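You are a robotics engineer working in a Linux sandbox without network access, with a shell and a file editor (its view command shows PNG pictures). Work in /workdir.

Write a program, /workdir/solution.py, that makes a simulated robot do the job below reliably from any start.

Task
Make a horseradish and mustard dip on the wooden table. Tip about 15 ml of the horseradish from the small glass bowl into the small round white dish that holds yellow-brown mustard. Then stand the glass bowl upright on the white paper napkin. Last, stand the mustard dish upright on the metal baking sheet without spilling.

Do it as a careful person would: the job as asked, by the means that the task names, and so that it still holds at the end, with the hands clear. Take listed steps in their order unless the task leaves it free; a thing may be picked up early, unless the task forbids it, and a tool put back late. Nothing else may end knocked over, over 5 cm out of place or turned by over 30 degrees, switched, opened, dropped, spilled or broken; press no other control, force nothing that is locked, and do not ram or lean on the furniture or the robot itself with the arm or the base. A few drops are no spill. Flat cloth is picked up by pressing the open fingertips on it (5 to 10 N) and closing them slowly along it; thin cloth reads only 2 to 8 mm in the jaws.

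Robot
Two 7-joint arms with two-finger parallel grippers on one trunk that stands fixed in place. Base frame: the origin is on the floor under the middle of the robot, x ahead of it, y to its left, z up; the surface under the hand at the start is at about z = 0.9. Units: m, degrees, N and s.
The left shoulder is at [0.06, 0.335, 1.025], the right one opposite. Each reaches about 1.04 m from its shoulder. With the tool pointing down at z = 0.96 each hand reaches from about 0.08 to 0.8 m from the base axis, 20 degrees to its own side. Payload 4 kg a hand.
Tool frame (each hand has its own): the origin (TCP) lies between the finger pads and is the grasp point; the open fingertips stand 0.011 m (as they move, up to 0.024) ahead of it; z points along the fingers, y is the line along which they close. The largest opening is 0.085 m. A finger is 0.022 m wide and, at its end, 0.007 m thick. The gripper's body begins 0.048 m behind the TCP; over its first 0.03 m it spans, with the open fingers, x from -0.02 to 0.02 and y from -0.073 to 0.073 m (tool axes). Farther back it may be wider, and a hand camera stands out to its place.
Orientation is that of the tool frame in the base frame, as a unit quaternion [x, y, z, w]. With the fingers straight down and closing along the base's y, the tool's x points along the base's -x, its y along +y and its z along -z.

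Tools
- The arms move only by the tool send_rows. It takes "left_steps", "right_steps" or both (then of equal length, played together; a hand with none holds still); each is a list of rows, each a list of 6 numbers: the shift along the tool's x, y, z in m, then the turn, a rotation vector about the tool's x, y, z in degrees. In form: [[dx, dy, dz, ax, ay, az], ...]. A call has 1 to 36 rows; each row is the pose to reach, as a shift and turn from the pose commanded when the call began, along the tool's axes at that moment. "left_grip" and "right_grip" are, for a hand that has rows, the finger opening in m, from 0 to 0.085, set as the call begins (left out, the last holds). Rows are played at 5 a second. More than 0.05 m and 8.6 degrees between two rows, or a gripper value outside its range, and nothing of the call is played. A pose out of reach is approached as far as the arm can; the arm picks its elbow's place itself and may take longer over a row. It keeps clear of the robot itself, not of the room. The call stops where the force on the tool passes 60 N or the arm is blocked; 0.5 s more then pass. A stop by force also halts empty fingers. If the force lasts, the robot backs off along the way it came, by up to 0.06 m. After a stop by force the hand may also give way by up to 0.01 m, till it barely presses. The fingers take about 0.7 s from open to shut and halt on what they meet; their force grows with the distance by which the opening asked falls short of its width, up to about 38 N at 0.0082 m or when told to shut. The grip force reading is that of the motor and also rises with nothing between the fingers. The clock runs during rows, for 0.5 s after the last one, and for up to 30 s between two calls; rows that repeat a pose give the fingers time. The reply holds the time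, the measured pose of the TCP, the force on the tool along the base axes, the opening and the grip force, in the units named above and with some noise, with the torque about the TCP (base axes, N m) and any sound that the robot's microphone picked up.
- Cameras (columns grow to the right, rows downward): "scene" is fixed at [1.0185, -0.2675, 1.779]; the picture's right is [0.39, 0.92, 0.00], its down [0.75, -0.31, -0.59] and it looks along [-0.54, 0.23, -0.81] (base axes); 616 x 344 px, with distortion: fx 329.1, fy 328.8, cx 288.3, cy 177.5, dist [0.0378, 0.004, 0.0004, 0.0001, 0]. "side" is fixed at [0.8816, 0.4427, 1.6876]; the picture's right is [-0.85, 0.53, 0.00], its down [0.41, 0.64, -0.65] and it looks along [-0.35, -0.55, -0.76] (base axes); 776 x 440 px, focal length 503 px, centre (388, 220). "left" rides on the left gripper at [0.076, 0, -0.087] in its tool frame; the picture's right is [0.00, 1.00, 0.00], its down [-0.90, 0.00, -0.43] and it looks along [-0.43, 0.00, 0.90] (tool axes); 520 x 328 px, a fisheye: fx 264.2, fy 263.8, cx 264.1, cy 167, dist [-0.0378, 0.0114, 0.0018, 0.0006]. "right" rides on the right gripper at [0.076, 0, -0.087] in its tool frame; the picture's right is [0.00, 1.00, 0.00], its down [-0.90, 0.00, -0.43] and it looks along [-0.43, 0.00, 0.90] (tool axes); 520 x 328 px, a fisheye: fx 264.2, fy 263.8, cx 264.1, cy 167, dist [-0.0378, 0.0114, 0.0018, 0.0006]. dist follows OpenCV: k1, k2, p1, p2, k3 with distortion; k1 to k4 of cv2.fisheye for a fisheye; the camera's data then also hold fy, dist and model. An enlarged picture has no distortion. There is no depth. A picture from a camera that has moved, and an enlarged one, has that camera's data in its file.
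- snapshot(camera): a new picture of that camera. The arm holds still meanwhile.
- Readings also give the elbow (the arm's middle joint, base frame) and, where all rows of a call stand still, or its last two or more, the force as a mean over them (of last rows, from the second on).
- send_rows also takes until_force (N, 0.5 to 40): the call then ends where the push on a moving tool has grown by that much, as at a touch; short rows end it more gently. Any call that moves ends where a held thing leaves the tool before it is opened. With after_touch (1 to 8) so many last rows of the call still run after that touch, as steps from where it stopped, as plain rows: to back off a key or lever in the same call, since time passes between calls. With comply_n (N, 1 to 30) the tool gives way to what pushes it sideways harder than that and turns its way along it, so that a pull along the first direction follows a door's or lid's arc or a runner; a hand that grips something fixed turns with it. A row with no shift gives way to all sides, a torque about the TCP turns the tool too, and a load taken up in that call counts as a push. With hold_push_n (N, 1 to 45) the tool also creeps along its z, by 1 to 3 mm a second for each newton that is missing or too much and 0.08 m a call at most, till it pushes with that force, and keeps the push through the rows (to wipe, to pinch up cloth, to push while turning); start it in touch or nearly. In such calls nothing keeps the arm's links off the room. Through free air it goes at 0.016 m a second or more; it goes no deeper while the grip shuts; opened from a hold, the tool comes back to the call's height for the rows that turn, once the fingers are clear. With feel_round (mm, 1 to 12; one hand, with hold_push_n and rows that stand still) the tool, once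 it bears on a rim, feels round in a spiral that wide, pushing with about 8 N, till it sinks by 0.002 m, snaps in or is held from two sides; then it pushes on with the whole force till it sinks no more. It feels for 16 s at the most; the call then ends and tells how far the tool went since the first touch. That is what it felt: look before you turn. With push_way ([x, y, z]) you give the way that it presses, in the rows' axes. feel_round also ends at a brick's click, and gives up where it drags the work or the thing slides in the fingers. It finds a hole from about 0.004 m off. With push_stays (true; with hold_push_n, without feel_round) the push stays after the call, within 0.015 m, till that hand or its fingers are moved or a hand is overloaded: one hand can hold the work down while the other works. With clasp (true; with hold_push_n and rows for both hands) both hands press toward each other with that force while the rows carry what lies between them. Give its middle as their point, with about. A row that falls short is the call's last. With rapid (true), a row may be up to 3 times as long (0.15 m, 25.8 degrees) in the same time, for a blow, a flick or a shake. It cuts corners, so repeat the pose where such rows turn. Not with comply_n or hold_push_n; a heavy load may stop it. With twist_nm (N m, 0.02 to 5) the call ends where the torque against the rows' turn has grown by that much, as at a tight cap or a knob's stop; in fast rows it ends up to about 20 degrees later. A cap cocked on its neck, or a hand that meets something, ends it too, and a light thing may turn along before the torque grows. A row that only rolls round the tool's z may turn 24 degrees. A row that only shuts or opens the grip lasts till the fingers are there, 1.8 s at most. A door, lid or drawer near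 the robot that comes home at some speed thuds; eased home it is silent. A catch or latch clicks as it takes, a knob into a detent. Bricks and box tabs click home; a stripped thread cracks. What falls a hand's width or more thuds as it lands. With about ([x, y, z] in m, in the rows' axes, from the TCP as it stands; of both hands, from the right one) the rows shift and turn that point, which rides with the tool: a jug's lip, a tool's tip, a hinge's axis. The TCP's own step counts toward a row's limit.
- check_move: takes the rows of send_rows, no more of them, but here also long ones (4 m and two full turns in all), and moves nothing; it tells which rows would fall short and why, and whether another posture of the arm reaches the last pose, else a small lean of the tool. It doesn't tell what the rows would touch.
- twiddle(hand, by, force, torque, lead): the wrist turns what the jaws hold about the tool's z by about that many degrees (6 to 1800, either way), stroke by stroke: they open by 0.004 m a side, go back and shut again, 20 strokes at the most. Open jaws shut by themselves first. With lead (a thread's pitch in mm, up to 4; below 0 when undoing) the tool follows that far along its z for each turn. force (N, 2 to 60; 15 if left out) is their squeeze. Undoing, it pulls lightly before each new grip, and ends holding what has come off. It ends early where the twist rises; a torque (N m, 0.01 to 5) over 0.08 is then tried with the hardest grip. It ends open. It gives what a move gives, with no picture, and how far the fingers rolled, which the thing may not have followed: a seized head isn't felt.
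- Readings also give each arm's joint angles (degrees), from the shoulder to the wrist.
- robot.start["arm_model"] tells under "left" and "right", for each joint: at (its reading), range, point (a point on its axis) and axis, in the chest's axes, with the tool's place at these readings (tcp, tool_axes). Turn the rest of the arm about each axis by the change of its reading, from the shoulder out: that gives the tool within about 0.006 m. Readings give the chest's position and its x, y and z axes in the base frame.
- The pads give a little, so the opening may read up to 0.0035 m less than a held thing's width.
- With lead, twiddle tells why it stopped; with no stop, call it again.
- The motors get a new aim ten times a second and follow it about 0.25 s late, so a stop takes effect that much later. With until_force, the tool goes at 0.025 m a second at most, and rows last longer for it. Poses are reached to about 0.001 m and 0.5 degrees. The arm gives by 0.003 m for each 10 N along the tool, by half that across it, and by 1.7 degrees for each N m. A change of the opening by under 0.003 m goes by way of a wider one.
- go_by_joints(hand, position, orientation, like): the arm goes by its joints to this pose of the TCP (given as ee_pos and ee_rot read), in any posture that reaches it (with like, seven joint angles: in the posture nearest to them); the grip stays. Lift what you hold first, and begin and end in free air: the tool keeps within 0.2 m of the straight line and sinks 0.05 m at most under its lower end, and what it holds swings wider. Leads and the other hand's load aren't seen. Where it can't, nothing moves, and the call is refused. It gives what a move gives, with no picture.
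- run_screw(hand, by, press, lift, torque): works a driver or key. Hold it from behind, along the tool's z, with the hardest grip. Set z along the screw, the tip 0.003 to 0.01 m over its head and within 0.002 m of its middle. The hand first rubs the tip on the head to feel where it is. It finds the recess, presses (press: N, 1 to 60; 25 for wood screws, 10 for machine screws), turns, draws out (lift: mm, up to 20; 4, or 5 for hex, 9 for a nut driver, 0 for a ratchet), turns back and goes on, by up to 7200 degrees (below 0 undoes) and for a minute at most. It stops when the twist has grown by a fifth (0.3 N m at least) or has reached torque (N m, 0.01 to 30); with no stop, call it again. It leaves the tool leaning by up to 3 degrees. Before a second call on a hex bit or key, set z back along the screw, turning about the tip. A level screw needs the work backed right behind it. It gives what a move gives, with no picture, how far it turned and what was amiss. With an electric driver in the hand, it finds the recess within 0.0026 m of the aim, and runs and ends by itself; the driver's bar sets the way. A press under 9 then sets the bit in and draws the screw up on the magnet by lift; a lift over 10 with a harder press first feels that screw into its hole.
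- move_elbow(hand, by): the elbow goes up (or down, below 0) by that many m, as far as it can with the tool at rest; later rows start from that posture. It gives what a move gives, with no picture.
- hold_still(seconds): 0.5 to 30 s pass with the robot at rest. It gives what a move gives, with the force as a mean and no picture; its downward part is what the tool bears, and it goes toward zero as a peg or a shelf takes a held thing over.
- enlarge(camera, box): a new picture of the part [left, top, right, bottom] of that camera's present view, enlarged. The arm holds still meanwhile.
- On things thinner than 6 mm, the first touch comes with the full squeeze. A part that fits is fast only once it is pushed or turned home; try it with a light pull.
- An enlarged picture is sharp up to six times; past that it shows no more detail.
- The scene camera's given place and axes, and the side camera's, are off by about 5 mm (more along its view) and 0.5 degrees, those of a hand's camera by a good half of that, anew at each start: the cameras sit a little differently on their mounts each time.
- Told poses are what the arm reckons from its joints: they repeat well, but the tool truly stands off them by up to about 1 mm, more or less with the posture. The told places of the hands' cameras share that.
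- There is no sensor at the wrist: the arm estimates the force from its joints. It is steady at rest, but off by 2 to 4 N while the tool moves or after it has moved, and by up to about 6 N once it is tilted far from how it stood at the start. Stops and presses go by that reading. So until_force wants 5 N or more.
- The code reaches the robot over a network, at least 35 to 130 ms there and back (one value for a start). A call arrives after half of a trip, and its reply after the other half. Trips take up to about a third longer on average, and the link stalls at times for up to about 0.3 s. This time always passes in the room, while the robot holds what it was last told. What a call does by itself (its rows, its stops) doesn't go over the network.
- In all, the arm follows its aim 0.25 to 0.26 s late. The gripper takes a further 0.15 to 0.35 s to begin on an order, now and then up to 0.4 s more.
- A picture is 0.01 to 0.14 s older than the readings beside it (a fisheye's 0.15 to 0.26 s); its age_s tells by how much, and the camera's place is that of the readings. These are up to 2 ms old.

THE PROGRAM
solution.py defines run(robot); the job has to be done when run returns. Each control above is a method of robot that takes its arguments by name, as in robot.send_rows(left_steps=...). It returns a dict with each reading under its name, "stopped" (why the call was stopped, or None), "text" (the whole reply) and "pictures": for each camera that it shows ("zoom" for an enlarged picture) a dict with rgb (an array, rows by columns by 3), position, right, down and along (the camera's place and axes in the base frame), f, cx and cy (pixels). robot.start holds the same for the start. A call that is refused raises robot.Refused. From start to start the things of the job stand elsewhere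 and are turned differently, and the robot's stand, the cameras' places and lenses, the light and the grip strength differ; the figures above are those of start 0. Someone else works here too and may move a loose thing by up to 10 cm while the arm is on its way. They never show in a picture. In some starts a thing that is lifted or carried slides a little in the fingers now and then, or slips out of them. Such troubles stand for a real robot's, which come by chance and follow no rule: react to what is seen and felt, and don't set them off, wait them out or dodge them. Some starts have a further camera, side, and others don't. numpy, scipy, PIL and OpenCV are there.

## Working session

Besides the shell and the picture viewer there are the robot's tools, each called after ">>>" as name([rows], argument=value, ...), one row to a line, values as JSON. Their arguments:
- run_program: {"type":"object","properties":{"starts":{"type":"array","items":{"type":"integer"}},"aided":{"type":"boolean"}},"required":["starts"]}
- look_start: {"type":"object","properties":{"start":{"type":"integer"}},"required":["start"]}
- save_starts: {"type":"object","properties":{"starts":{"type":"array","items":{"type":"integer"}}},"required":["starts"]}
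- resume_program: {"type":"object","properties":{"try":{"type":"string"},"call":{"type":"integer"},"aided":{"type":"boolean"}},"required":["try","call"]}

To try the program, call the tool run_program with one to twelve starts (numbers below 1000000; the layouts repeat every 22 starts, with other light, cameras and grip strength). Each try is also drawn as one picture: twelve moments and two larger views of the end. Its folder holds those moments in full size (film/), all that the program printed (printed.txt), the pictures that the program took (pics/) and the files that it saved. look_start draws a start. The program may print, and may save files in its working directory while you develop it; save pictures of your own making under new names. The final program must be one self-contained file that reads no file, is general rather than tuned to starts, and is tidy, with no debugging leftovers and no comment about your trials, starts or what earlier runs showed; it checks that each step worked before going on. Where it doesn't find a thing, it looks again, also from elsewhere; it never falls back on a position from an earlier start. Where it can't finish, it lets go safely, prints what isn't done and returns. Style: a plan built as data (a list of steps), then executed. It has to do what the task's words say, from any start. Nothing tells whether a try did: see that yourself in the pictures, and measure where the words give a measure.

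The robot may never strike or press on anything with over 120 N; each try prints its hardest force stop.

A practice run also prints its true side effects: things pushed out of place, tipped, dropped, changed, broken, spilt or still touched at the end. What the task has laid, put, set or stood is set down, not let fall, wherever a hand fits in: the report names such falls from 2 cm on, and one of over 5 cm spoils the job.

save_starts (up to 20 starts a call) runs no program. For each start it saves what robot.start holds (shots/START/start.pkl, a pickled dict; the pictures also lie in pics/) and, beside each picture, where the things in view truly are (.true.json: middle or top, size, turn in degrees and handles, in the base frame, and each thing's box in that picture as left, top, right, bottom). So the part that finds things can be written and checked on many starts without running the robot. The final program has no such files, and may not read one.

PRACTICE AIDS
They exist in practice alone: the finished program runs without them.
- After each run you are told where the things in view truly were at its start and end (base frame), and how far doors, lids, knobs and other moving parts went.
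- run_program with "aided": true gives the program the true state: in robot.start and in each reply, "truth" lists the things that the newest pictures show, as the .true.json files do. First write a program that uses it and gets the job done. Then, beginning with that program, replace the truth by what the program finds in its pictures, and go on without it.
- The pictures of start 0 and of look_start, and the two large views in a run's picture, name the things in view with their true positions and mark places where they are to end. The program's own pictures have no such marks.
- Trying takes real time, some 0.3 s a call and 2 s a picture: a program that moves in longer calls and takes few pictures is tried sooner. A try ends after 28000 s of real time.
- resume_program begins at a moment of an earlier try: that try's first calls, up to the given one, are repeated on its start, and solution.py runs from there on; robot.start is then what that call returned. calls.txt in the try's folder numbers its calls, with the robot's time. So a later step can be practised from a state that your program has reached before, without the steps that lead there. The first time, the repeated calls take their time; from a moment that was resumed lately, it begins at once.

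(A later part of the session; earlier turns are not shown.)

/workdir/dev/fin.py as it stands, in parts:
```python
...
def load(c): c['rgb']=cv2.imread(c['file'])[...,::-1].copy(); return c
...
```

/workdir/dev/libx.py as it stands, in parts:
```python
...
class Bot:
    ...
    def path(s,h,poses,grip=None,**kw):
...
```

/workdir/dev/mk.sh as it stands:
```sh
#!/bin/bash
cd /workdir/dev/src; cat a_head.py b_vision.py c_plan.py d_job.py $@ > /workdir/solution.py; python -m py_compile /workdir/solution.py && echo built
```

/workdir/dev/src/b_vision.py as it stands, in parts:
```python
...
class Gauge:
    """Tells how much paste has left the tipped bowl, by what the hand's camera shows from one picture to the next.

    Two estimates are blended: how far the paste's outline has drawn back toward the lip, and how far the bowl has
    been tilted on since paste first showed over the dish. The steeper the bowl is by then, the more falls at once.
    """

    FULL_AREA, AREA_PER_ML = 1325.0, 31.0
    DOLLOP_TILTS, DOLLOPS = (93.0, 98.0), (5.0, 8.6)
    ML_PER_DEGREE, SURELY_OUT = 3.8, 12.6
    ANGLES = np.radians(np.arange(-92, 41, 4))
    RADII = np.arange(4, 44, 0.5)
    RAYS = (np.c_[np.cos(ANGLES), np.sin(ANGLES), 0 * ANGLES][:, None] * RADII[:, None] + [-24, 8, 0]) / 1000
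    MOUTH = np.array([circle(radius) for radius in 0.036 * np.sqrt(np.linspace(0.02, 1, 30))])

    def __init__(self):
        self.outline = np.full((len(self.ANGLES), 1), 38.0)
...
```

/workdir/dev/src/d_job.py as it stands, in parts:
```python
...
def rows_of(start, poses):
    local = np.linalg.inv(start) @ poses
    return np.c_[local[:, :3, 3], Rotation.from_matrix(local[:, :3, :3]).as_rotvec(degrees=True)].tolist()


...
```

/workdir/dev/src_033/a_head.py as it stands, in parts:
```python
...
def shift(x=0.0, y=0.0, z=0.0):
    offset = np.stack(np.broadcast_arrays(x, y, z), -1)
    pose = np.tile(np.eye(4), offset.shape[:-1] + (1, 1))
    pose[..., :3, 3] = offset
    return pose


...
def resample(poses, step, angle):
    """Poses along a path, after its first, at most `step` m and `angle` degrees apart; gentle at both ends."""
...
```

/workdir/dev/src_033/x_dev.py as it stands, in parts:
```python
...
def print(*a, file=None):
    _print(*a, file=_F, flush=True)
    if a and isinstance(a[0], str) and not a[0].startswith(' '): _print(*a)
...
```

```bash
cd /workdir/dev; sed -i 's/(93.0, 98.0), (5.0, 8.6)/(93.0, 98.0), (3.5, 8.6)/' src/b_vision.py; ./mk.sh; cp ../solution.py clean_088.py; diff clean_033.py ../solution.py; awk 'length>120' ../solution.py | wc -l; grep -n "open(\|pickle\|truth\|imwrite\|imread" ../solution.py
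```

```text
built
333c333
<     been tilted on since paste first showed over the dish.
---
>     been tilted on since paste first showed over the dish. The steeper the bowl is by then, the more falls at once.
337c337,338
<     FIRST_DOLLOP, ML_PER_DEGREE = 8.6, 3.8
---
>     DOLLOP_TILTS, DOLLOPS = (93.0, 98.0), (3.5, 8.6)
>     ML_PER_DEGREE, SURELY_OUT = 3.8, 12.6
374,375c375,376
<     def read(self, view, bowl, side, dish, step):
<         """The millilitres poured after a further step of tilt; `side` is the sign of y where the bowl is held."""
---
>     def read(self, view, bowl, side, dish, tilt, step):
>         """The millilitres poured after a step to this tilt; `side` is the sign of y where the bowl is held."""
382,383c383,384
<         if (self.stirred(view, dish) and moving and step <= 1) or self.by_outline > self.FIRST_DOLLOP + 4:
<             self.by_tilt = max(self.by_tilt, self.FIRST_DOLLOP)
---
>         if (self.stirred(view, dish) and moving and step <= 1) or self.by_outline > self.SURELY_OUT:
>             self.by_tilt = max(self.by_tilt, np.interp(tilt, self.DOLLOP_TILTS, self.DOLLOPS))
385a387
> 
1070c1072
<             self.poured = gauge.read(view, bowl, side, standing(VESSELS["dish"], xy, 0), step)
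---
>             self.poured = gauge.read(view, bowl, side, standing(VESSELS["dish"], xy, 0), tilt, step)
0
```

>>> run_program(starts=[300,301,302,303,304,305,306,307,308,309,310,311], aided=false)

```text
start 300: the program ran to its end; ended at 209 s after 131 calls; force stops 0; side effects: none; picture: runs/088_start300/film.png
truly, at the start (base frame, m): small glass bowl middle [0.457, 0.034, 0.923], turned 1.0 degrees; mustard dish middle [0.708, -0.073, 0.915], turned -17.0 degrees; paper napkin middle [0.708, 0.168, 0.901], its own corners [[0.619, 0.2, 0.9], [0.7, 0.074, 0.9], [0.7, 0.074, 0.901], [0.619, 0.2, 0.901]], 54% lying open; baking sheet top [0.605, -0.358, 0.904], turned 1.0 degrees; baking sheet middle [0.605, -0.358, 0.909], turned 1.0 degrees; teaspoon middle [0.612, -0.393, 0.911], turned -89.0 degrees; spoon middle [0.717, -0.308, 0.953], turned -88.0 degrees
truly, at the end (base frame, m): small glass bowl middle [0.713, 0.17, 0.924], turned -10.0 degrees; mustard dish middle [0.555, -0.298, 0.919], turned -29.0 degrees; paper napkin middle [0.708, 0.168, 0.901], its own corners [[0.619, 0.2, 0.9], [0.7, 0.074, 0.9], [0.7, 0.074, 0.901], [0.619, 0.2, 0.901]], 54% lying open; baking sheet top [0.608, -0.357, 0.904], turned 1.0 degrees; teaspoon middle [0.615, -0.392, 0.911], turned -88.0 degrees; tongs middle [0.455, 0.805, 0.915], turned -90.0 degrees; baking sheet middle [0.608, -0.357, 0.909], turned 1.0 degrees; whisk middle [0.53, 0.8, 0.927], turned -90.0 degrees; small ramekin middle [0.695, 0.675, 0.923], turned -90.0 degrees

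start 301: the program ran to its end; ended at 182 s after 117 calls; force stops 0; side effects: none; picture: runs/088_start301/film.png
truly, at the start (base frame, m): small glass bowl middle [0.534, 0.341, 0.923], turned -22.0 degrees; mustard dish middle [0.492, 0.079, 0.915], turned 32.0 degrees; paper napkin middle [0.708, 0.168, 0.901], its own corners [[0.619, 0.2, 0.9], [0.7, 0.074, 0.9], [0.7, 0.074, 0.901], [0.619, 0.2, 0.901]], 54% lying open; baking sheet top [0.519, -0.229, 0.904], turned 0.0 degrees; baking sheet middle [0.519, -0.229, 0.909], turned 0.0 degrees; spoon middle [0.611, -0.182, 0.95], turned -88.0 degrees; teaspoon middle [0.525, -0.264, 0.911], turned -90.0 degrees
truly, at the end (base frame, m): small glass bowl middle [0.714, 0.167, 0.924], turned -28.0 degrees; mustard dish middle [0.423, -0.193, 0.919], turned 73.0 degrees; paper napkin middle [0.708, 0.168, 0.901], its own corners [[0.619, 0.2, 0.9], [0.7, 0.074, 0.9], [0.701, 0.074, 0.901], [0.619, 0.2, 0.901]], 54% lying open; baking sheet top [0.522, -0.229, 0.904], turned 1.0 degrees; tongs middle [0.455, 0.805, 0.915], turned -90.0 degrees; teaspoon middle [0.528, -0.263, 0.911], turned -89.0 degrees; whisk middle [0.53, 0.8, 0.927], turned -90.0 degrees; baking sheet middle [0.522, -0.229, 0.909], turned 1.0 degrees; small ramekin middle [0.695, 0.675, 0.923], turned -90.0 degrees

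start 302: the program ran to its end; ended at 201 s after 118 calls; force stops 0; side effects: none; picture: runs/088_start302/film.png
truly, at the start (base frame, m): small glass bowl middle [0.37, 0.276, 0.923], turned -165.0 degrees; mustard dish middle [0.398, 0.028, 0.915], turned 162.0 degrees; paper napkin middle [0.608, 0.218, 0.901], its own corners [[0.519, 0.25, 0.9], [0.6, 0.124, 0.9], [0.6, 0.124, 0.901], [0.519, 0.25, 0.901]], 54% lying open; baking sheet top [0.45, -0.178, 0.904], turned 1.0 degrees; baking sheet middle [0.45, -0.178, 0.909], turned 1.0 degrees; spoon middle [0.562, -0.129, 0.952], turned -88.0 degrees; teaspoon middle [0.457, -0.213, 0.911], turned -89.0 degrees
truly, at the end (base frame, m): small glass bowl middle [0.61, 0.213, 0.924], turned -129.0 degrees; mustard dish middle [0.357, -0.15, 0.919], turned -160.0 degrees; paper napkin middle [0.608, 0.218, 0.901], its own corners [[0.519, 0.25, 0.9], [0.6, 0.124, 0.9], [0.6, 0.124, 0.901], [0.519, 0.25, 0.901]], 54% lying open; baking sheet top [0.452, -0.177, 0.904], turned 1.0 degrees; small ramekin middle [0.595, 0.725, 0.923], turned -90.0 degrees; teaspoon middle [0.46, -0.212, 0.911], turned -88.0 degrees; rectangular dish middle [0.673, 0.502, 0.934], turned -90.0 degrees; tongs middle [0.355, 0.855, 0.915], turned -90.0 degrees; fork middle [0.64, 0.645, 0.911], turned -4.0 degrees; whisk middle [0.43, 0.85, 0.927], turned -90.0 degrees; lid middle [0.625, 0.83, 1.021], turned -80.0 degrees; baking sheet middle [0.452, -0.177, 0.909], turned 1.0 degrees

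start 303: the program ran to its end; ended at 196 s after 127 calls; force stops 0; side effects: none; picture: runs/088_start303/film.png
truly, at the start (base frame, m): small glass bowl middle [0.584, 0.026, 0.923], turned -143.0 degrees; mustard dish middle [0.638, -0.149, 0.915], turned -26.0 degrees; paper napkin middle [0.658, 0.218, 0.901], its own corners [[0.569, 0.25, 0.9], [0.65, 0.124, 0.9], [0.65, 0.124, 0.901], [0.569, 0.25, 0.901]], 54% lying open; baking sheet top [0.555, -0.364, 0.904], turned 1.0 degrees; baking sheet middle [0.555, -0.364, 0.909], turned 1.0 degrees; teaspoon middle [0.562, -0.399, 0.911], turned -89.0 degrees; spoon middle [0.667, -0.314, 0.953], turned -88.0 degrees
truly, at the end (base frame, m): small glass bowl middle [0.661, 0.219, 0.924], turned -176.0 degrees; mustard dish middle [0.476, -0.416, 0.919], turned -49.0 degrees; paper napkin middle [0.658, 0.218, 0.901], its own corners [[0.569, 0.25, 0.9], [0.65, 0.124, 0.9], [0.65, 0.124, 0.901], [0.569, 0.25, 0.901]], 54% lying open; baking sheet top [0.556, -0.364, 0.904], turned 1.0 degrees; teaspoon middle [0.563, -0.399, 0.911], turned -89.0 degrees; baking sheet middle [0.556, -0.364, 0.909], turned 1.0 degrees; tongs middle [0.405, 0.855, 0.915], turned -90.0 degrees; spoon middle [0.674, -0.313, 0.955], turned -88.0 degrees; small ramekin middle [0.645, 0.725, 0.923], turned -90.0 degrees; whisk middle [0.48, 0.85, 0.927], turned -90.0 degrees; rectangular dish middle [0.723, 0.502, 0.934], turned -90.0 degrees

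start 304: the program ran to its end; ended at 216 s after 120 calls; force stops 0; side effects: none; picture: runs/088_start304/film.png
truly, at the start (base frame, m): small glass bowl middle [0.364, 0.203, 0.923], turned -113.0 degrees; mustard dish middle [0.712, -0.08, 0.915], turned 76.0 degrees; paper napkin middle [0.658, 0.218, 0.901], its own corners [[0.569, 0.25, 0.9], [0.65, 0.124, 0.9], [0.65, 0.124, 0.901], [0.569, 0.25, 0.901]], 54% lying open; baking sheet top [0.555, -0.337, 0.904], turned 1.0 degrees; baking sheet middle [0.555, -0.337, 0.909], turned 1.0 degrees; teaspoon middle [0.562, -0.372, 0.911], turned -89.0 degrees; spoon middle [0.667, -0.289, 0.95], turned -88.0 degrees
truly, at the end (base frame, m): small glass bowl middle [0.655, 0.215, 0.924], turned -138.0 degrees; mustard dish middle [0.452, -0.284, 0.919], turned 60.0 degrees; paper napkin middle [0.658, 0.218, 0.901], its own corners [[0.569, 0.25, 0.9], [0.65, 0.124, 0.9], [0.65, 0.124, 0.901], [0.569, 0.25, 0.901]], 54% lying open; baking sheet top [0.558, -0.336, 0.904], turned 1.0 degrees; teaspoon middle [0.566, -0.371, 0.911], turned -88.0 degrees; baking sheet middle [0.558, -0.336, 0.909], turned 1.0 degrees; tongs middle [0.405, 0.855, 0.915], turned -90.0 degrees; small ramekin middle [0.645, 0.725, 0.923], turned -90.0 degrees; whisk middle [0.48, 0.85, 0.927], turned -90.0 degrees; rectangular dish middle [0.722, 0.503, 0.934], turned -90.0 degrees

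start 305: the program ran to its end; ended at 182 s after 131 calls; force stops 0; side effects: none; picture: runs/088_start305/film.png
truly, at the start (base frame, m): small glass bowl middle [0.459, 0.06, 0.923], turned -178.0 degrees; mustard dish middle [0.564, 0.021, 0.915], turned 175.0 degrees; paper napkin middle [0.608, 0.218, 0.901], its own corners [[0.519, 0.25, 0.9], [0.6, 0.124, 0.9], [0.6, 0.124, 0.901], [0.519, 0.25, 0.901]], 54% lying open; baking sheet top [0.505, -0.208, 0.904], turned 1.0 degrees; baking sheet middle [0.505, -0.208, 0.909], turned 1.0 degrees; teaspoon middle [0.512, -0.243, 0.911], turned -89.0 degrees; spoon middle [0.617, -0.159, 0.952], turned -88.0 degrees
truly, at the end (base frame, m): small glass bowl middle [0.607, 0.222, 0.924], turned 154.0 degrees; mustard dish middle [0.412, -0.204, 0.919], turned -146.0 degrees; paper napkin middle [0.608, 0.218, 0.901], its own corners [[0.519, 0.25, 0.9], [0.6, 0.124, 0.9], [0.6, 0.124, 0.901], [0.519, 0.25, 0.901]], 54% lying open; baking sheet top [0.506, -0.208, 0.904], turned 1.0 degrees; teaspoon middle [0.513, -0.243, 0.911], turned -89.0 degrees; small ramekin middle [0.595, 0.725, 0.923], turned -90.0 degrees; rectangular dish middle [0.673, 0.502, 0.934], turned -90.0 degrees; tongs middle [0.355, 0.855, 0.915], turned -90.0 degrees; fork middle [0.64, 0.645, 0.911], turned -4.0 degrees; whisk middle [0.43, 0.85, 0.927], turned -90.0 degrees; lid middle [0.625, 0.83, 1.021], turned -80.0 degrees; baking sheet middle [0.506, -0.208, 0.909], turned 1.0 degrees

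start 306: the program ran to its end; ended at 188 s after 119 calls; force stops 0; side effects: none; picture: runs/088_start306/film.png
truly, at the start (base frame, m): small glass bowl middle [0.475, 0.275, 0.923], turned 168.0 degrees; mustard dish middle [0.51, 0.033, 0.915], turned 166.0 degrees; paper napkin middle [0.658, 0.268, 0.901], its own corners [[0.569, 0.3, 0.9], [0.65, 0.174, 0.9], [0.65, 0.174, 0.901], [0.569, 0.3, 0.901]], 54% lying open; baking sheet top [0.555, -0.191, 0.904], turned 1.0 degrees; baking sheet middle [0.555, -0.191, 0.909], turned 1.0 degrees; teaspoon middle [0.562, -0.226, 0.911], turned -89.0 degrees; spoon middle [0.667, -0.142, 0.952], turned -88.0 degrees
truly, at the end (base frame, m): small glass bowl middle [0.658, 0.27, 0.924], turned 124.0 degrees; mustard dish middle [0.472, -0.163, 0.919], turned 127.0 degrees; paper napkin middle [0.658, 0.268, 0.901], its own corners [[0.569, 0.3, 0.9], [0.65, 0.174, 0.9], [0.65, 0.174, 0.901], [0.569, 0.3, 0.901]], 54% lying open; baking sheet top [0.558, -0.19, 0.904], turned 1.0 degrees; teaspoon middle [0.566, -0.225, 0.911], turned -88.0 degrees; rectangular dish middle [0.723, 0.552, 0.934], turned -90.0 degrees

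start 307: the program ran to its end; ended at 190 s after 117 calls; force stops 0; side effects: none; picture: runs/088_start307/film.png
truly, at the start (base frame, m): small glass bowl middle [0.328, 0.38, 0.923], turned -121.0 degrees; mustard dish middle [0.645, -0.002, 0.915], turned 113.0 degrees; paper napkin middle [0.608, 0.218, 0.901], its own corners [[0.519, 0.25, 0.9], [0.6, 0.124, 0.9], [0.6, 0.124, 0.901], [0.519, 0.25, 0.901]], 54% lying open; baking sheet top [0.505, -0.214, 0.904], turned 1.0 degrees; baking sheet middle [0.505, -0.214, 0.909], turned 1.0 degrees; spoon middle [0.617, -0.165, 0.951], turned -88.0 degrees; teaspoon middle [0.512, -0.249, 0.911], turned -89.0 degrees
truly, at the end (base frame, m): small glass bowl middle [0.606, 0.207, 0.924], turned -128.0 degrees; mustard dish middle [0.413, -0.181, 0.919], turned 153.0 degrees; paper napkin middle [0.607, 0.219, 0.901], its own corners [[0.517, 0.247, 0.9], [0.604, 0.125, 0.9], [0.604, 0.125, 0.901], [0.517, 0.247, 0.901]], 55% lying open; baking sheet top [0.506, -0.214, 0.904], turned 1.0 degrees; teaspoon middle [0.513, -0.249, 0.911], turned -89.0 degrees; small ramekin middle [0.595, 0.725, 0.923], turned -90.0 degrees; rectangular dish middle [0.673, 0.502, 0.934], turned -90.0 degrees; tongs middle [0.355, 0.855, 0.915], turned -90.0 degrees; fork middle [0.64, 0.645, 0.911], turned -4.0 degrees; whisk middle [0.43, 0.85, 0.927], turned -90.0 degrees; lid middle [0.625, 0.83, 1.021], turned -80.0 degrees; baking sheet middle [0.506, -0.214, 0.909], turned 1.0 degrees

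start 308: the program ran to its end; ended at 204 s after 128 calls; force stops 0; side effects: none; picture: runs/088_start308/film.png
truly, at the start (base frame, m): small glass bowl middle [0.554, -0.06, 0.923], turned 130.0 degrees; mustard dish middle [0.398, -0.035, 0.915], turned 109.0 degrees; paper napkin middle [0.658, 0.218, 0.901], its own corners [[0.569, 0.25, 0.9], [0.65, 0.124, 0.9], [0.65, 0.124, 0.901], [0.569, 0.25, 0.901]], 54% lying open; baking sheet top [0.555, -0.287, 0.904], turned 1.0 degrees; baking sheet middle [0.555, -0.287, 0.909], turned 1.0 degrees; teaspoon middle [0.562, -0.322, 0.911], turned -89.0 degrees; spoon middle [0.667, -0.238, 0.951], turned -88.0 degrees
truly, at the end (base frame, m): small glass bowl middle [0.657, 0.218, 0.924], turned 173.0 degrees; mustard dish middle [0.467, -0.259, 0.919], turned 70.0 degrees; paper napkin middle [0.658, 0.218, 0.901], its own corners [[0.569, 0.25, 0.9], [0.65, 0.124, 0.9], [0.65, 0.124, 0.901], [0.569, 0.25, 0.901]], 54% lying open; baking sheet top [0.556, -0.287, 0.904], turned 1.0 degrees; teaspoon middle [0.563, -0.322, 0.911], turned -89.0 degrees; baking sheet middle [0.556, -0.287, 0.909], turned 1.0 degrees; tongs middle [0.405, 0.855, 0.915], turned -90.0 degrees; small ramekin middle [0.645, 0.725, 0.923], turned -90.0 degrees; rectangular dish middle [0.722, 0.503, 0.934], turned -90.0 degrees; whisk middle [0.48, 0.85, 0.927], turned -90.0 degrees

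start 309: the program ran to its end; ended at 260 s after 148 calls; force stops 0; side effects: none; picture: runs/088_start309/film.png
truly, at the start (base frame, m): small glass bowl middle [0.701, 0.089, 0.923], turned -52.0 degrees; mustard dish middle [0.63, -0.045, 0.915], turned -83.0 degrees; paper napkin middle [0.658, 0.268, 0.901], its own corners [[0.569, 0.3, 0.9], [0.65, 0.174, 0.9], [0.65, 0.174, 0.901], [0.569, 0.3, 0.901]], 54% lying open; baking sheet top [0.555, -0.277, 0.904], turned 1.0 degrees; baking sheet middle [0.555, -0.277, 0.909], turned 1.0 degrees; teaspoon middle [0.562, -0.312, 0.911], turned -89.0 degrees; spoon middle [0.667, -0.228, 0.952], turned -88.0 degrees
truly, at the end (base frame, m): small glass bowl middle [0.66, 0.275, 0.924], turned -43.0 degrees; mustard dish middle [0.472, -0.285, 0.919], turned -120.0 degrees; paper napkin middle [0.658, 0.268, 0.901], its own corners [[0.569, 0.3, 0.9], [0.65, 0.174, 0.9], [0.65, 0.174, 0.901], [0.569, 0.3, 0.901]], 54% lying open; baking sheet top [0.557, -0.277, 0.904], turned 1.0 degrees; teaspoon middle [0.564, -0.311, 0.911], turned -89.0 degrees; baking sheet middle [0.557, -0.277, 0.909], turned 1.0 degrees; rectangular dish middle [0.722, 0.553, 0.934], turned -90.0 degrees
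tip about 15 ml of horseradish into the mustard dish: the fingers missed the wall of the bowl
tip about 15 ml of horseradish into the mustard dish: the fingers missed the wall of the bowl
tip about 15 ml of horseradish into the mustard dish: the fingers missed the wall of the bowl

start 310: the program ran to its end; ended at 194 s after 128 calls; force stops 0; side effects: none; picture: runs/088_start310/film.png
truly, at the start (base frame, m): small glass bowl middle [0.383, 0.275, 0.923], turned -148.0 degrees; mustard dish middle [0.374, -0.083, 0.915], turned -77.0 degrees; paper napkin middle [0.658, 0.168, 0.901], its own corners [[0.569, 0.2, 0.9], [0.65, 0.074, 0.9], [0.65, 0.074, 0.901], [0.569, 0.2, 0.901]], 54% lying open; baking sheet top [0.555, -0.279, 0.904], turned 1.0 degrees; baking sheet middle [0.555, -0.279, 0.909], turned 1.0 degrees; teaspoon middle [0.562, -0.314, 0.911], turned -89.0 degrees; spoon middle [0.667, -0.23, 0.952], turned -88.0 degrees
truly, at the end (base frame, m): small glass bowl middle [0.657, 0.169, 0.924], turned 159.0 degrees; mustard dish middle [0.468, -0.304, 0.919], turned -38.0 degrees; paper napkin middle [0.658, 0.168, 0.901], its own corners [[0.569, 0.2, 0.9], [0.65, 0.074, 0.9], [0.65, 0.074, 0.901], [0.569, 0.2, 0.901]], 54% lying open; baking sheet top [0.556, -0.279, 0.904], turned 1.0 degrees; tongs middle [0.405, 0.805, 0.915], turned -90.0 degrees; teaspoon middle [0.563, -0.314, 0.911], turned -89.0 degrees; whisk middle [0.48, 0.8, 0.927], turned -90.0 degrees; small ramekin middle [0.645, 0.675, 0.923], turned -90.0 degrees; baking sheet middle [0.556, -0.279, 0.909], turned 1.0 degrees; lid middle [0.675, 0.78, 1.021], turned -80.0 degrees; fork middle [0.69, 0.595, 0.911], turned -4.0 degrees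; rectangular dish middle [0.723, 0.452, 0.934], turned -90.0 degrees

start 311: the program ran to its end; ended at 207 s after 132 calls; force stops 0; side effects: none; picture: runs/088_start311/film.png
truly, at the start (base frame, m): small glass bowl middle [0.719, 0.056, 0.923], turned -123.0 degrees; mustard dish middle [0.424, 0.131, 0.915], turned 169.0 degrees; paper napkin middle [0.658, 0.268, 0.901], its own corners [[0.569, 0.3, 0.9], [0.65, 0.174, 0.9], [0.65, 0.174, 0.901], [0.569, 0.3, 0.901]], 54% lying open; baking sheet top [0.555, -0.318, 0.904], turned 1.0 degrees; baking sheet middle [0.555, -0.318, 0.909], turned 1.0 degrees; teaspoon middle [0.562, -0.353, 0.911], turned -89.0 degrees; spoon middle [0.667, -0.269, 0.952], turned -88.0 degrees
truly, at the end (base frame, m): small glass bowl middle [0.666, 0.266, 0.924], turned -64.0 degrees; mustard dish middle [0.467, -0.3, 0.919], turned 177.0 degrees; paper napkin middle [0.658, 0.268, 0.901], its own corners [[0.569, 0.3, 0.9], [0.65, 0.174, 0.9], [0.65, 0.174, 0.901], [0.569, 0.3, 0.901]], 54% lying open; baking sheet top [0.557, -0.317, 0.904], turned 1.0 degrees; teaspoon middle [0.565, -0.352, 0.911], turned -88.0 degrees; baking sheet middle [0.557, -0.317, 0.909], turned 1.0 degrees; rectangular dish middle [0.723, 0.552, 0.934], turned -90.0 degrees
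```

View /workdir/runs/088_start309/film.png

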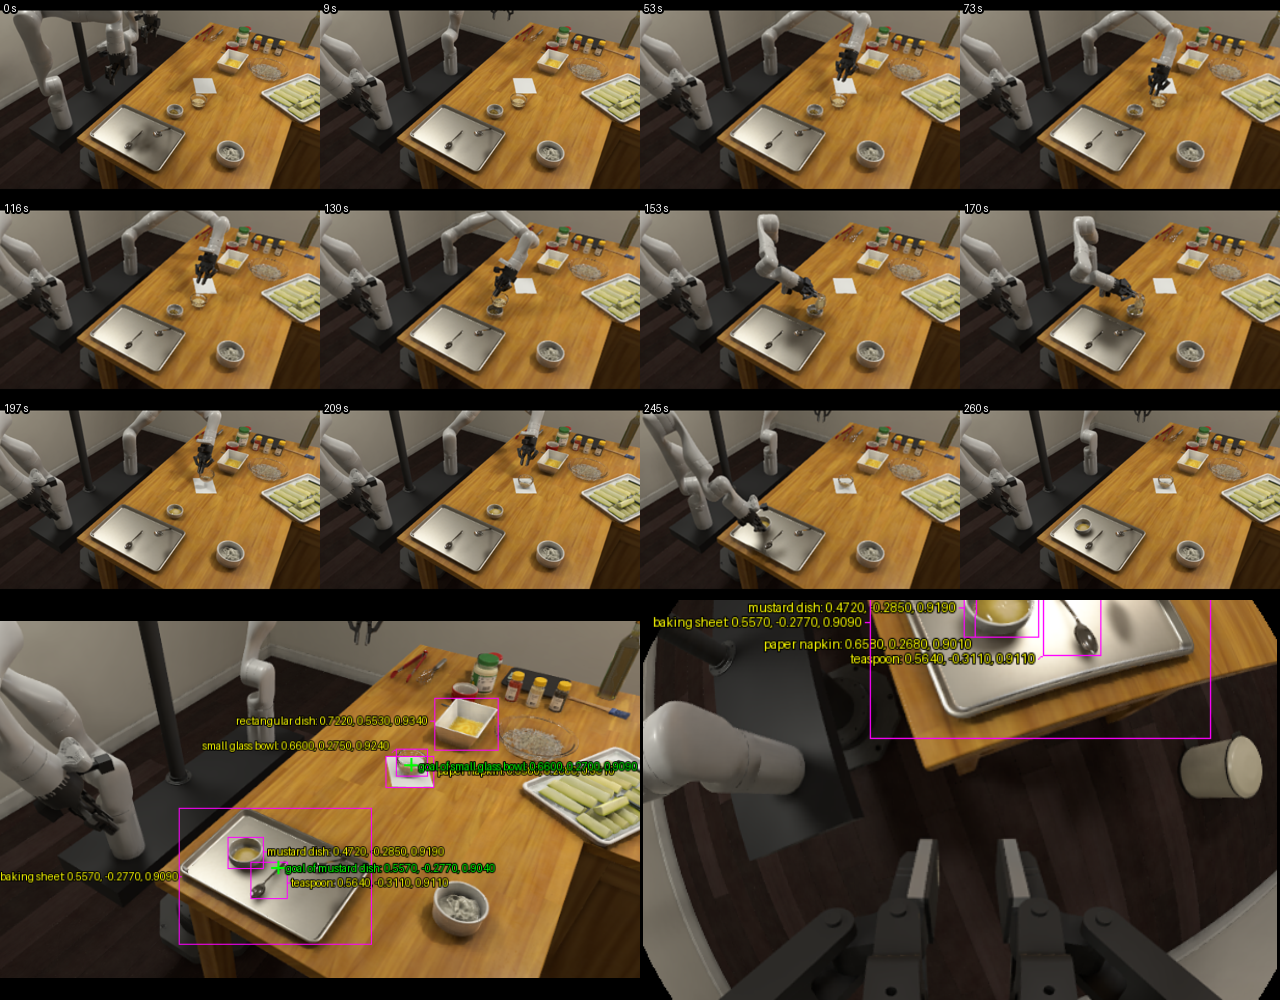

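```bash
cd /workdir; sed -n 1,50p runs/088_start309/calls.txt | tr '\n' ';'; echo; python - <<'E'
import cv2,glob,numpy as np,os,json
F=[f for f in sorted(glob.glob('runs/088_start309/pics/*.png')) if ('left' in f or 'right' in f) and not os.path.basename(f).startswith('000')][:12]
ims=[]
for f in F:
    c=cv2.imread(f)[60:328,90:440].copy(); j=json.load(open(f[:-4]+'.json')); cv2.putText(c,os.path.basename(f)[:-4]+' %.3f %.3f %.3f'%tuple(j['position']),(2,12),0,.45,(0,255,0),1); ims.append(c)
cv2.imwrite('view/sheet.png',np.vstack([np.hstack(ims[i:i+3]) for i in range(0,12,3)]))
E
```

```text
1 4.7 s go_by_joints;2 8.4 s go_by_joints;3 8.5 s snapshot;4 8.7 s snapshot;5 41.2 s go_by_joints;6 43.2 s send_rows;7 43.4 s snapshot;8 45.3 s send_rows;9 45.4 s snapshot;10 46.9 s send_rows;11 48.7 s send_rows;12 49.7 s send_rows;13 51.5 s send_rows;14 53.0 s send_rows;15 53.1 s snapshot;16 67.0 s send_rows;17 67.1 s snapshot;18 69.3 s send_rows;19 69.4 s snapshot;20 71.5 s send_rows;21 73.2 s send_rows;22 74.1 s send_rows;23 75.9 s send_rows;24 77.4 s send_rows;25 77.5 s snapshot;26 91.3 s send_rows;27 91.4 s snapshot;28 93.6 s send_rows;29 93.7 s snapshot;30 95.8 s send_rows;31 97.4 s send_rows;32 98.3 s send_rows;33 100.3 s send_rows;34 101.8 s send_rows;35 101.9 s snapshot;36 115.9 s send_rows;37 116.0 s snapshot;38 118.3 s send_rows;39 118.4 s snapshot;40 120.4 s send_rows;41 122.9 s send_rows;42 124.3 s send_rows;43 124.5 s snapshot;44 126.8 s send_rows;45 127.0 s snapshot;46 127.9 s check_move;47 130.1 s send_rows;48 130.2 s snapshot;49 135.2 s send_rows;50 135.3 s snapshot;
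```

View /workdir/view/sheet.png

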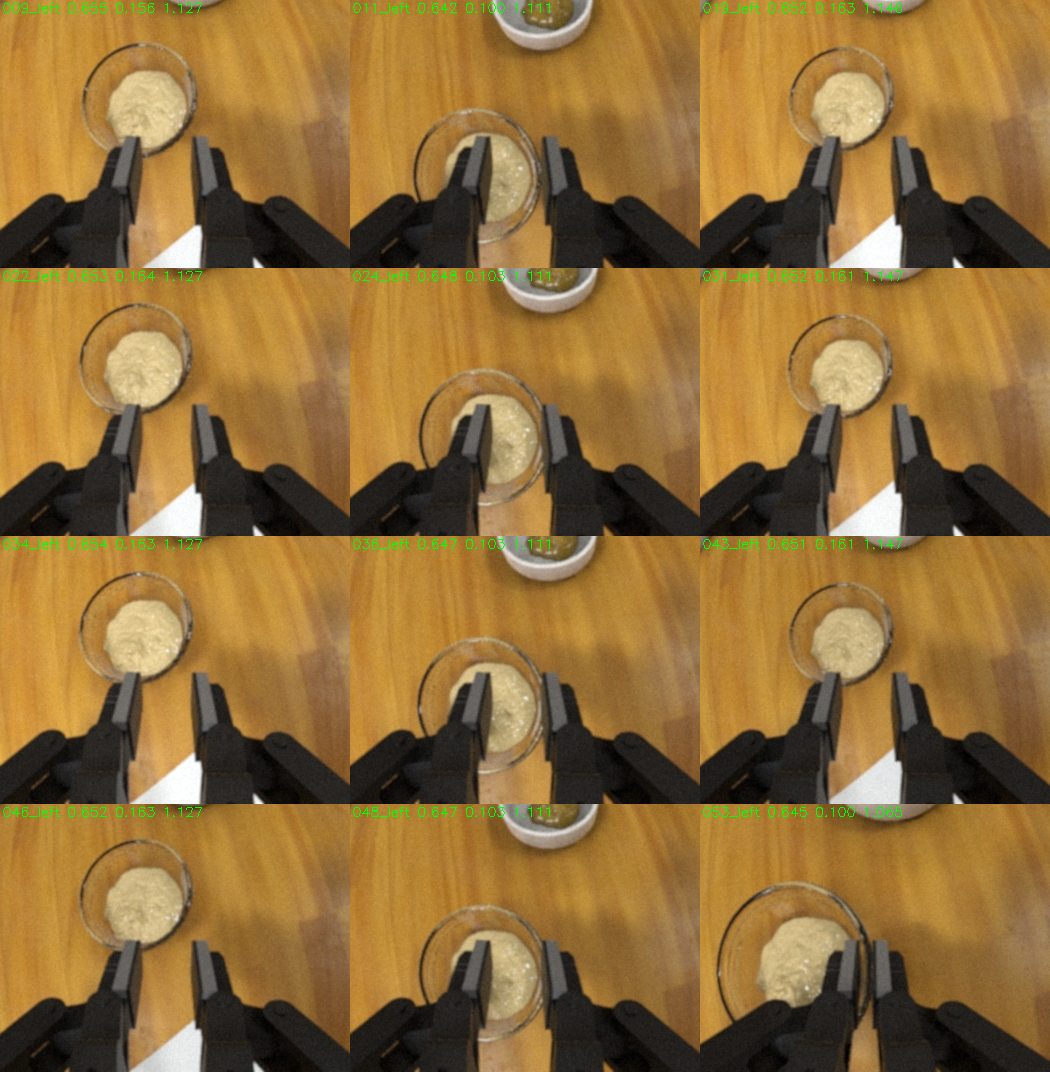

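```bash
cd /workdir/dev; cat > src/x_f.py <<'E'

def run(robot):
    r = robot.start; hand = 'left'
    def tool():
        p = shift(*r[hand + '_ee_pos']); p[:3, :3] = Rotation.from_quat(r[hand + '_ee_rot']).as_matrix(); return p
    def show(n): print(n, 'z %.4f' % tool()[2, 3], r[hand + '_ft_force'], r['stopped'])
    show('start'); print(r[hand + '_joint angles']); goal = shift(z=-.027) @ tool()
    for k in range(3):
        rows = rows_of(tool(), resample(np.array([tool(), goal]), .004, 7.5))
        r = robot.send_rows(left_steps=rows + rows[-1:], until_force=9); show('down')
        st = r['stopped']
        r = robot.hold_still(seconds=.5); show('rest')
        cv2.imwrite('p%d.png' % k, robot.snapshot(camera=hand)['pictures'][hand]['rgb'][..., ::-1])
        if not st: break
E
./mk.sh x_f.py
```

```text
built
```

>>> resume_program(try="088_start309", call=10)

```text
start 309: the program ran to its end; ended at 53 s after 6 calls; force stops 0; side effects: none; picture: runs/089_start309/film.png
truly, at the start (base frame, m): small glass bowl middle [0.701, 0.089, 0.923], turned -52.0 degrees; mustard dish middle [0.63, -0.045, 0.915], turned -83.0 degrees; paper napkin middle [0.658, 0.268, 0.901], its own corners [[0.569, 0.3, 0.9], [0.65, 0.174, 0.9], [0.65, 0.174, 0.901], [0.569, 0.3, 0.901]], 54% lying open; baking sheet top [0.555, -0.277, 0.904], turned 1.0 degrees; baking sheet middle [0.555, -0.277, 0.909], turned 1.0 degrees; teaspoon middle [0.562, -0.312, 0.911], turned -89.0 degrees; spoon middle [0.667, -0.228, 0.952], turned -88.0 degrees
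truly, at the end (base frame, m): small glass bowl middle [0.702, 0.089, 0.923], turned -51.0 degrees; mustard dish middle [0.63, -0.045, 0.915], turned -83.0 degrees; paper napkin middle [0.658, 0.268, 0.901], its own corners [[0.569, 0.3, 0.9], [0.65, 0.174, 0.9], [0.65, 0.174, 0.901], [0.569, 0.3, 0.901]], 54% lying open; baking sheet top [0.556, -0.277, 0.904], turned 1.0 degrees; spoon middle [0.671, -0.226, 0.955], turned -88.0 degrees; teaspoon middle [0.562, -0.312, 0.911], turned -89.0 degrees; baking sheet middle [0.556, -0.277, 0.909], turned 1.0 degrees; mayonnaise ramekin middle [0.965, -0.166, 0.928], turned -90.0 degrees
start z 0.9783 [2.9, 3.9, 4.2] None
[-10.2, 49.5, -28.2, 62.2, -21.4, 66.1, 103.9]
down z 0.9710 [0.4, 4.3, 3.1] stopped in row 6 (left hand): the force on the tool changed by as much as was asked; the commanded pose now lies on the row's line, as far along as the tool got
rest z 0.9712 [0.3, 4.1, 3.3] None
down z 0.9511 [1.0, 3.2, 3.1] None
rest z 0.9513 [0.9, 2.8, 2.8] None
```

>>> resume_program(try="088_start309", call=20)

```text
start 309: the program ran to its end; ended at 78 s after 6 calls; force stops 0; side effects: none; picture: runs/090_start309/film.png
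truly, at the start (base frame, m): small glass bowl middle [0.701, 0.089, 0.923], turned -52.0 degrees; mustard dish middle [0.63, -0.045, 0.915], turned -83.0 degrees; paper napkin middle [0.658, 0.268, 0.901], its own corners [[0.569, 0.3, 0.9], [0.65, 0.174, 0.9], [0.65, 0.174, 0.901], [0.569, 0.3, 0.901]], 54% lying open; baking sheet top [0.555, -0.277, 0.904], turned 1.0 degrees; baking sheet middle [0.555, -0.277, 0.909], turned 1.0 degrees; teaspoon middle [0.562, -0.312, 0.911], turned -89.0 degrees; spoon middle [0.667, -0.228, 0.952], turned -88.0 degrees
truly, at the end (base frame, m): small glass bowl middle [0.702, 0.088, 0.923], turned -50.0 degrees; mustard dish middle [0.63, -0.045, 0.915], turned -83.0 degrees; paper napkin middle [0.658, 0.268, 0.901], its own corners [[0.569, 0.3, 0.9], [0.65, 0.174, 0.9], [0.65, 0.174, 0.901], [0.569, 0.3, 0.901]], 54% lying open; baking sheet top [0.556, -0.277, 0.904], turned 1.0 degrees; spoon middle [0.671, -0.226, 0.955], turned -88.0 degrees; teaspoon middle [0.562, -0.312, 0.911], turned -89.0 degrees; baking sheet middle [0.556, -0.277, 0.909], turned 1.0 degrees; mayonnaise ramekin middle [0.965, -0.166, 0.928], turned -90.0 degrees
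start z 0.9786 [2.8, 2.5, 3.3] None
[-10.4, 49.3, -28.9, 62.7, -20.6, 65.1, 103.3]
down z 0.9716 [1.5, 6.0, 2.9] stopped in row 5 (left hand): the force on the tool changed by as much as was asked; the commanded pose now lies on the row's line, as far along as the tool got
rest z 0.9715 [1.2, 5.3, 3.1] None
down z 0.9513 [-0.1, 2.8, 2.7] None
rest z 0.9516 [0.5, 3.5, 3.6] None
```

```bash
cd /workdir; dev/mk.sh; grep -h guarded runs/08[67]*/dev.txt runs/03[012]*/dev.txt | awk '$2=="True" && $4>0.012' | head -20; grep -h guarded runs/*/dev.txt | wc -l
```

```text
built
   guarded True dz 0.0125 [0.7, 2.5, 1.8]
   guarded True dz 0.0138 [-1.0, 0.2, 2.4]
   guarded True dz 0.0133 [-0.6, 0.1, 1.5]
   guarded True dz 0.0153 [-0.2, -0.8, 1.3]
   guarded True dz 0.0153 [-2.2, -1.2, 2.4]
228
```

```bash
cd /workdir; python - <<'E'
import cv2,numpy as np
ims=[cv2.resize(cv2.imread(f)[140:320,130:340],None,fx=1.5,fy=1.5) for f in ('runs/089_start309/p0.png','runs/089_start309/p1.png','runs/090_start309/p0.png','runs/090_start309/p1.png')]
cv2.imwrite('view/sheet.png',np.hstack(ims))
E
```

```text
(no output)
```

View /workdir/view/sheet.png

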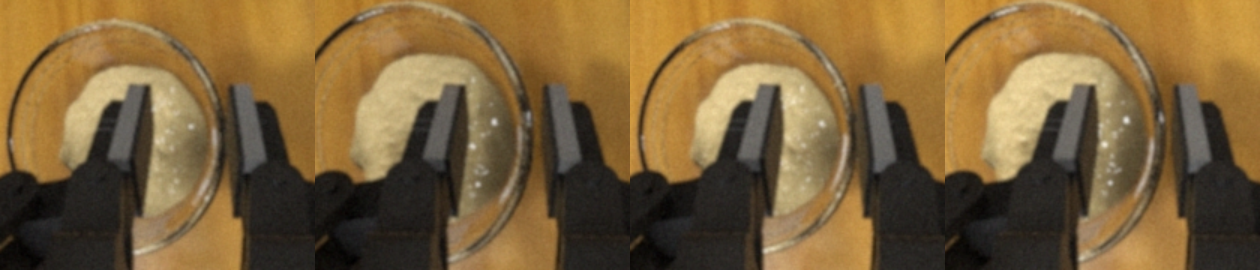

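```bash
cd /workdir; ls; ls dev dev/src; wc -l solution.py dev/src/*; cat dev/mk.sh
```

```text
__pycache__
dev
pics
runs
shots
solution.py
start0
view
dev:
clean_033.py
clean_088.py
cm.py
col.py
common.py
dp.py
dv.py
ends.py
fin.py
fin2.py
g1.py
g2.py
gl.py
gt.py
kin.py
lay.py
lg.py
lib0.py
lib1.py
lib2.py
libx.py
lv.py
mk.sh
mkc.py
mkres.py
on.py
pv.py
rp.py
rq.py
rv.py
rv2.py
s1.py
sheet.py
src
src_020
src_029
src_032
src_033
t1.py
t10.py
t2.py
t3.py
t4.py
t5.py
t6.py
t7.py
t8.py
t9.py
th.py
th2.py
th3.py
th4.py
th5.py
tj.py
tl.py
tl2.py
tl3.py
tl4.py
tl5.py
tl6.py
tl7.py
tl8.py
tl9.py
tp.py
tp2.py
tp3.py
tv.py
tv2.py

dev/src:
a_head.py
b_vision.py
c_plan.py
d_job.py
x_d1.py
x_dev.py
x_dose.py
x_drip.py
x_drop.py
x_empty.py
x_f.py
x_gbj.py
x_lift.py
x_low.py
x_move.py
x_slow.py
x_table.py
  1160 solution.py
    84 dev/src/a_head.py
   301 dev/src/b_vision.py
   284 dev/src/c_plan.py
   491 dev/src/d_job.py
    34 dev/src/x_d1.py
    90 dev/src/x_dev.py
    33 dev/src/x_dose.py
    24 dev/src/x_drip.py
    13 dev/src/x_drop.py
    23 dev/src/x_empty.py
    14 dev/src/x_f.py
    24 dev/src/x_gbj.py
    27 dev/src/x_lift.py
     9 dev/src/x_low.py
    12 dev/src/x_move.py
    22 dev/src/x_slow.py
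    19 dev/src/x_table.py
  2664 total
#!/bin/bash
cd /workdir/dev/src; cat a_head.py b_vision.py c_plan.py d_job.py $@ > /workdir/solution.py; python -m py_compile /workdir/solution.py && echo built
```

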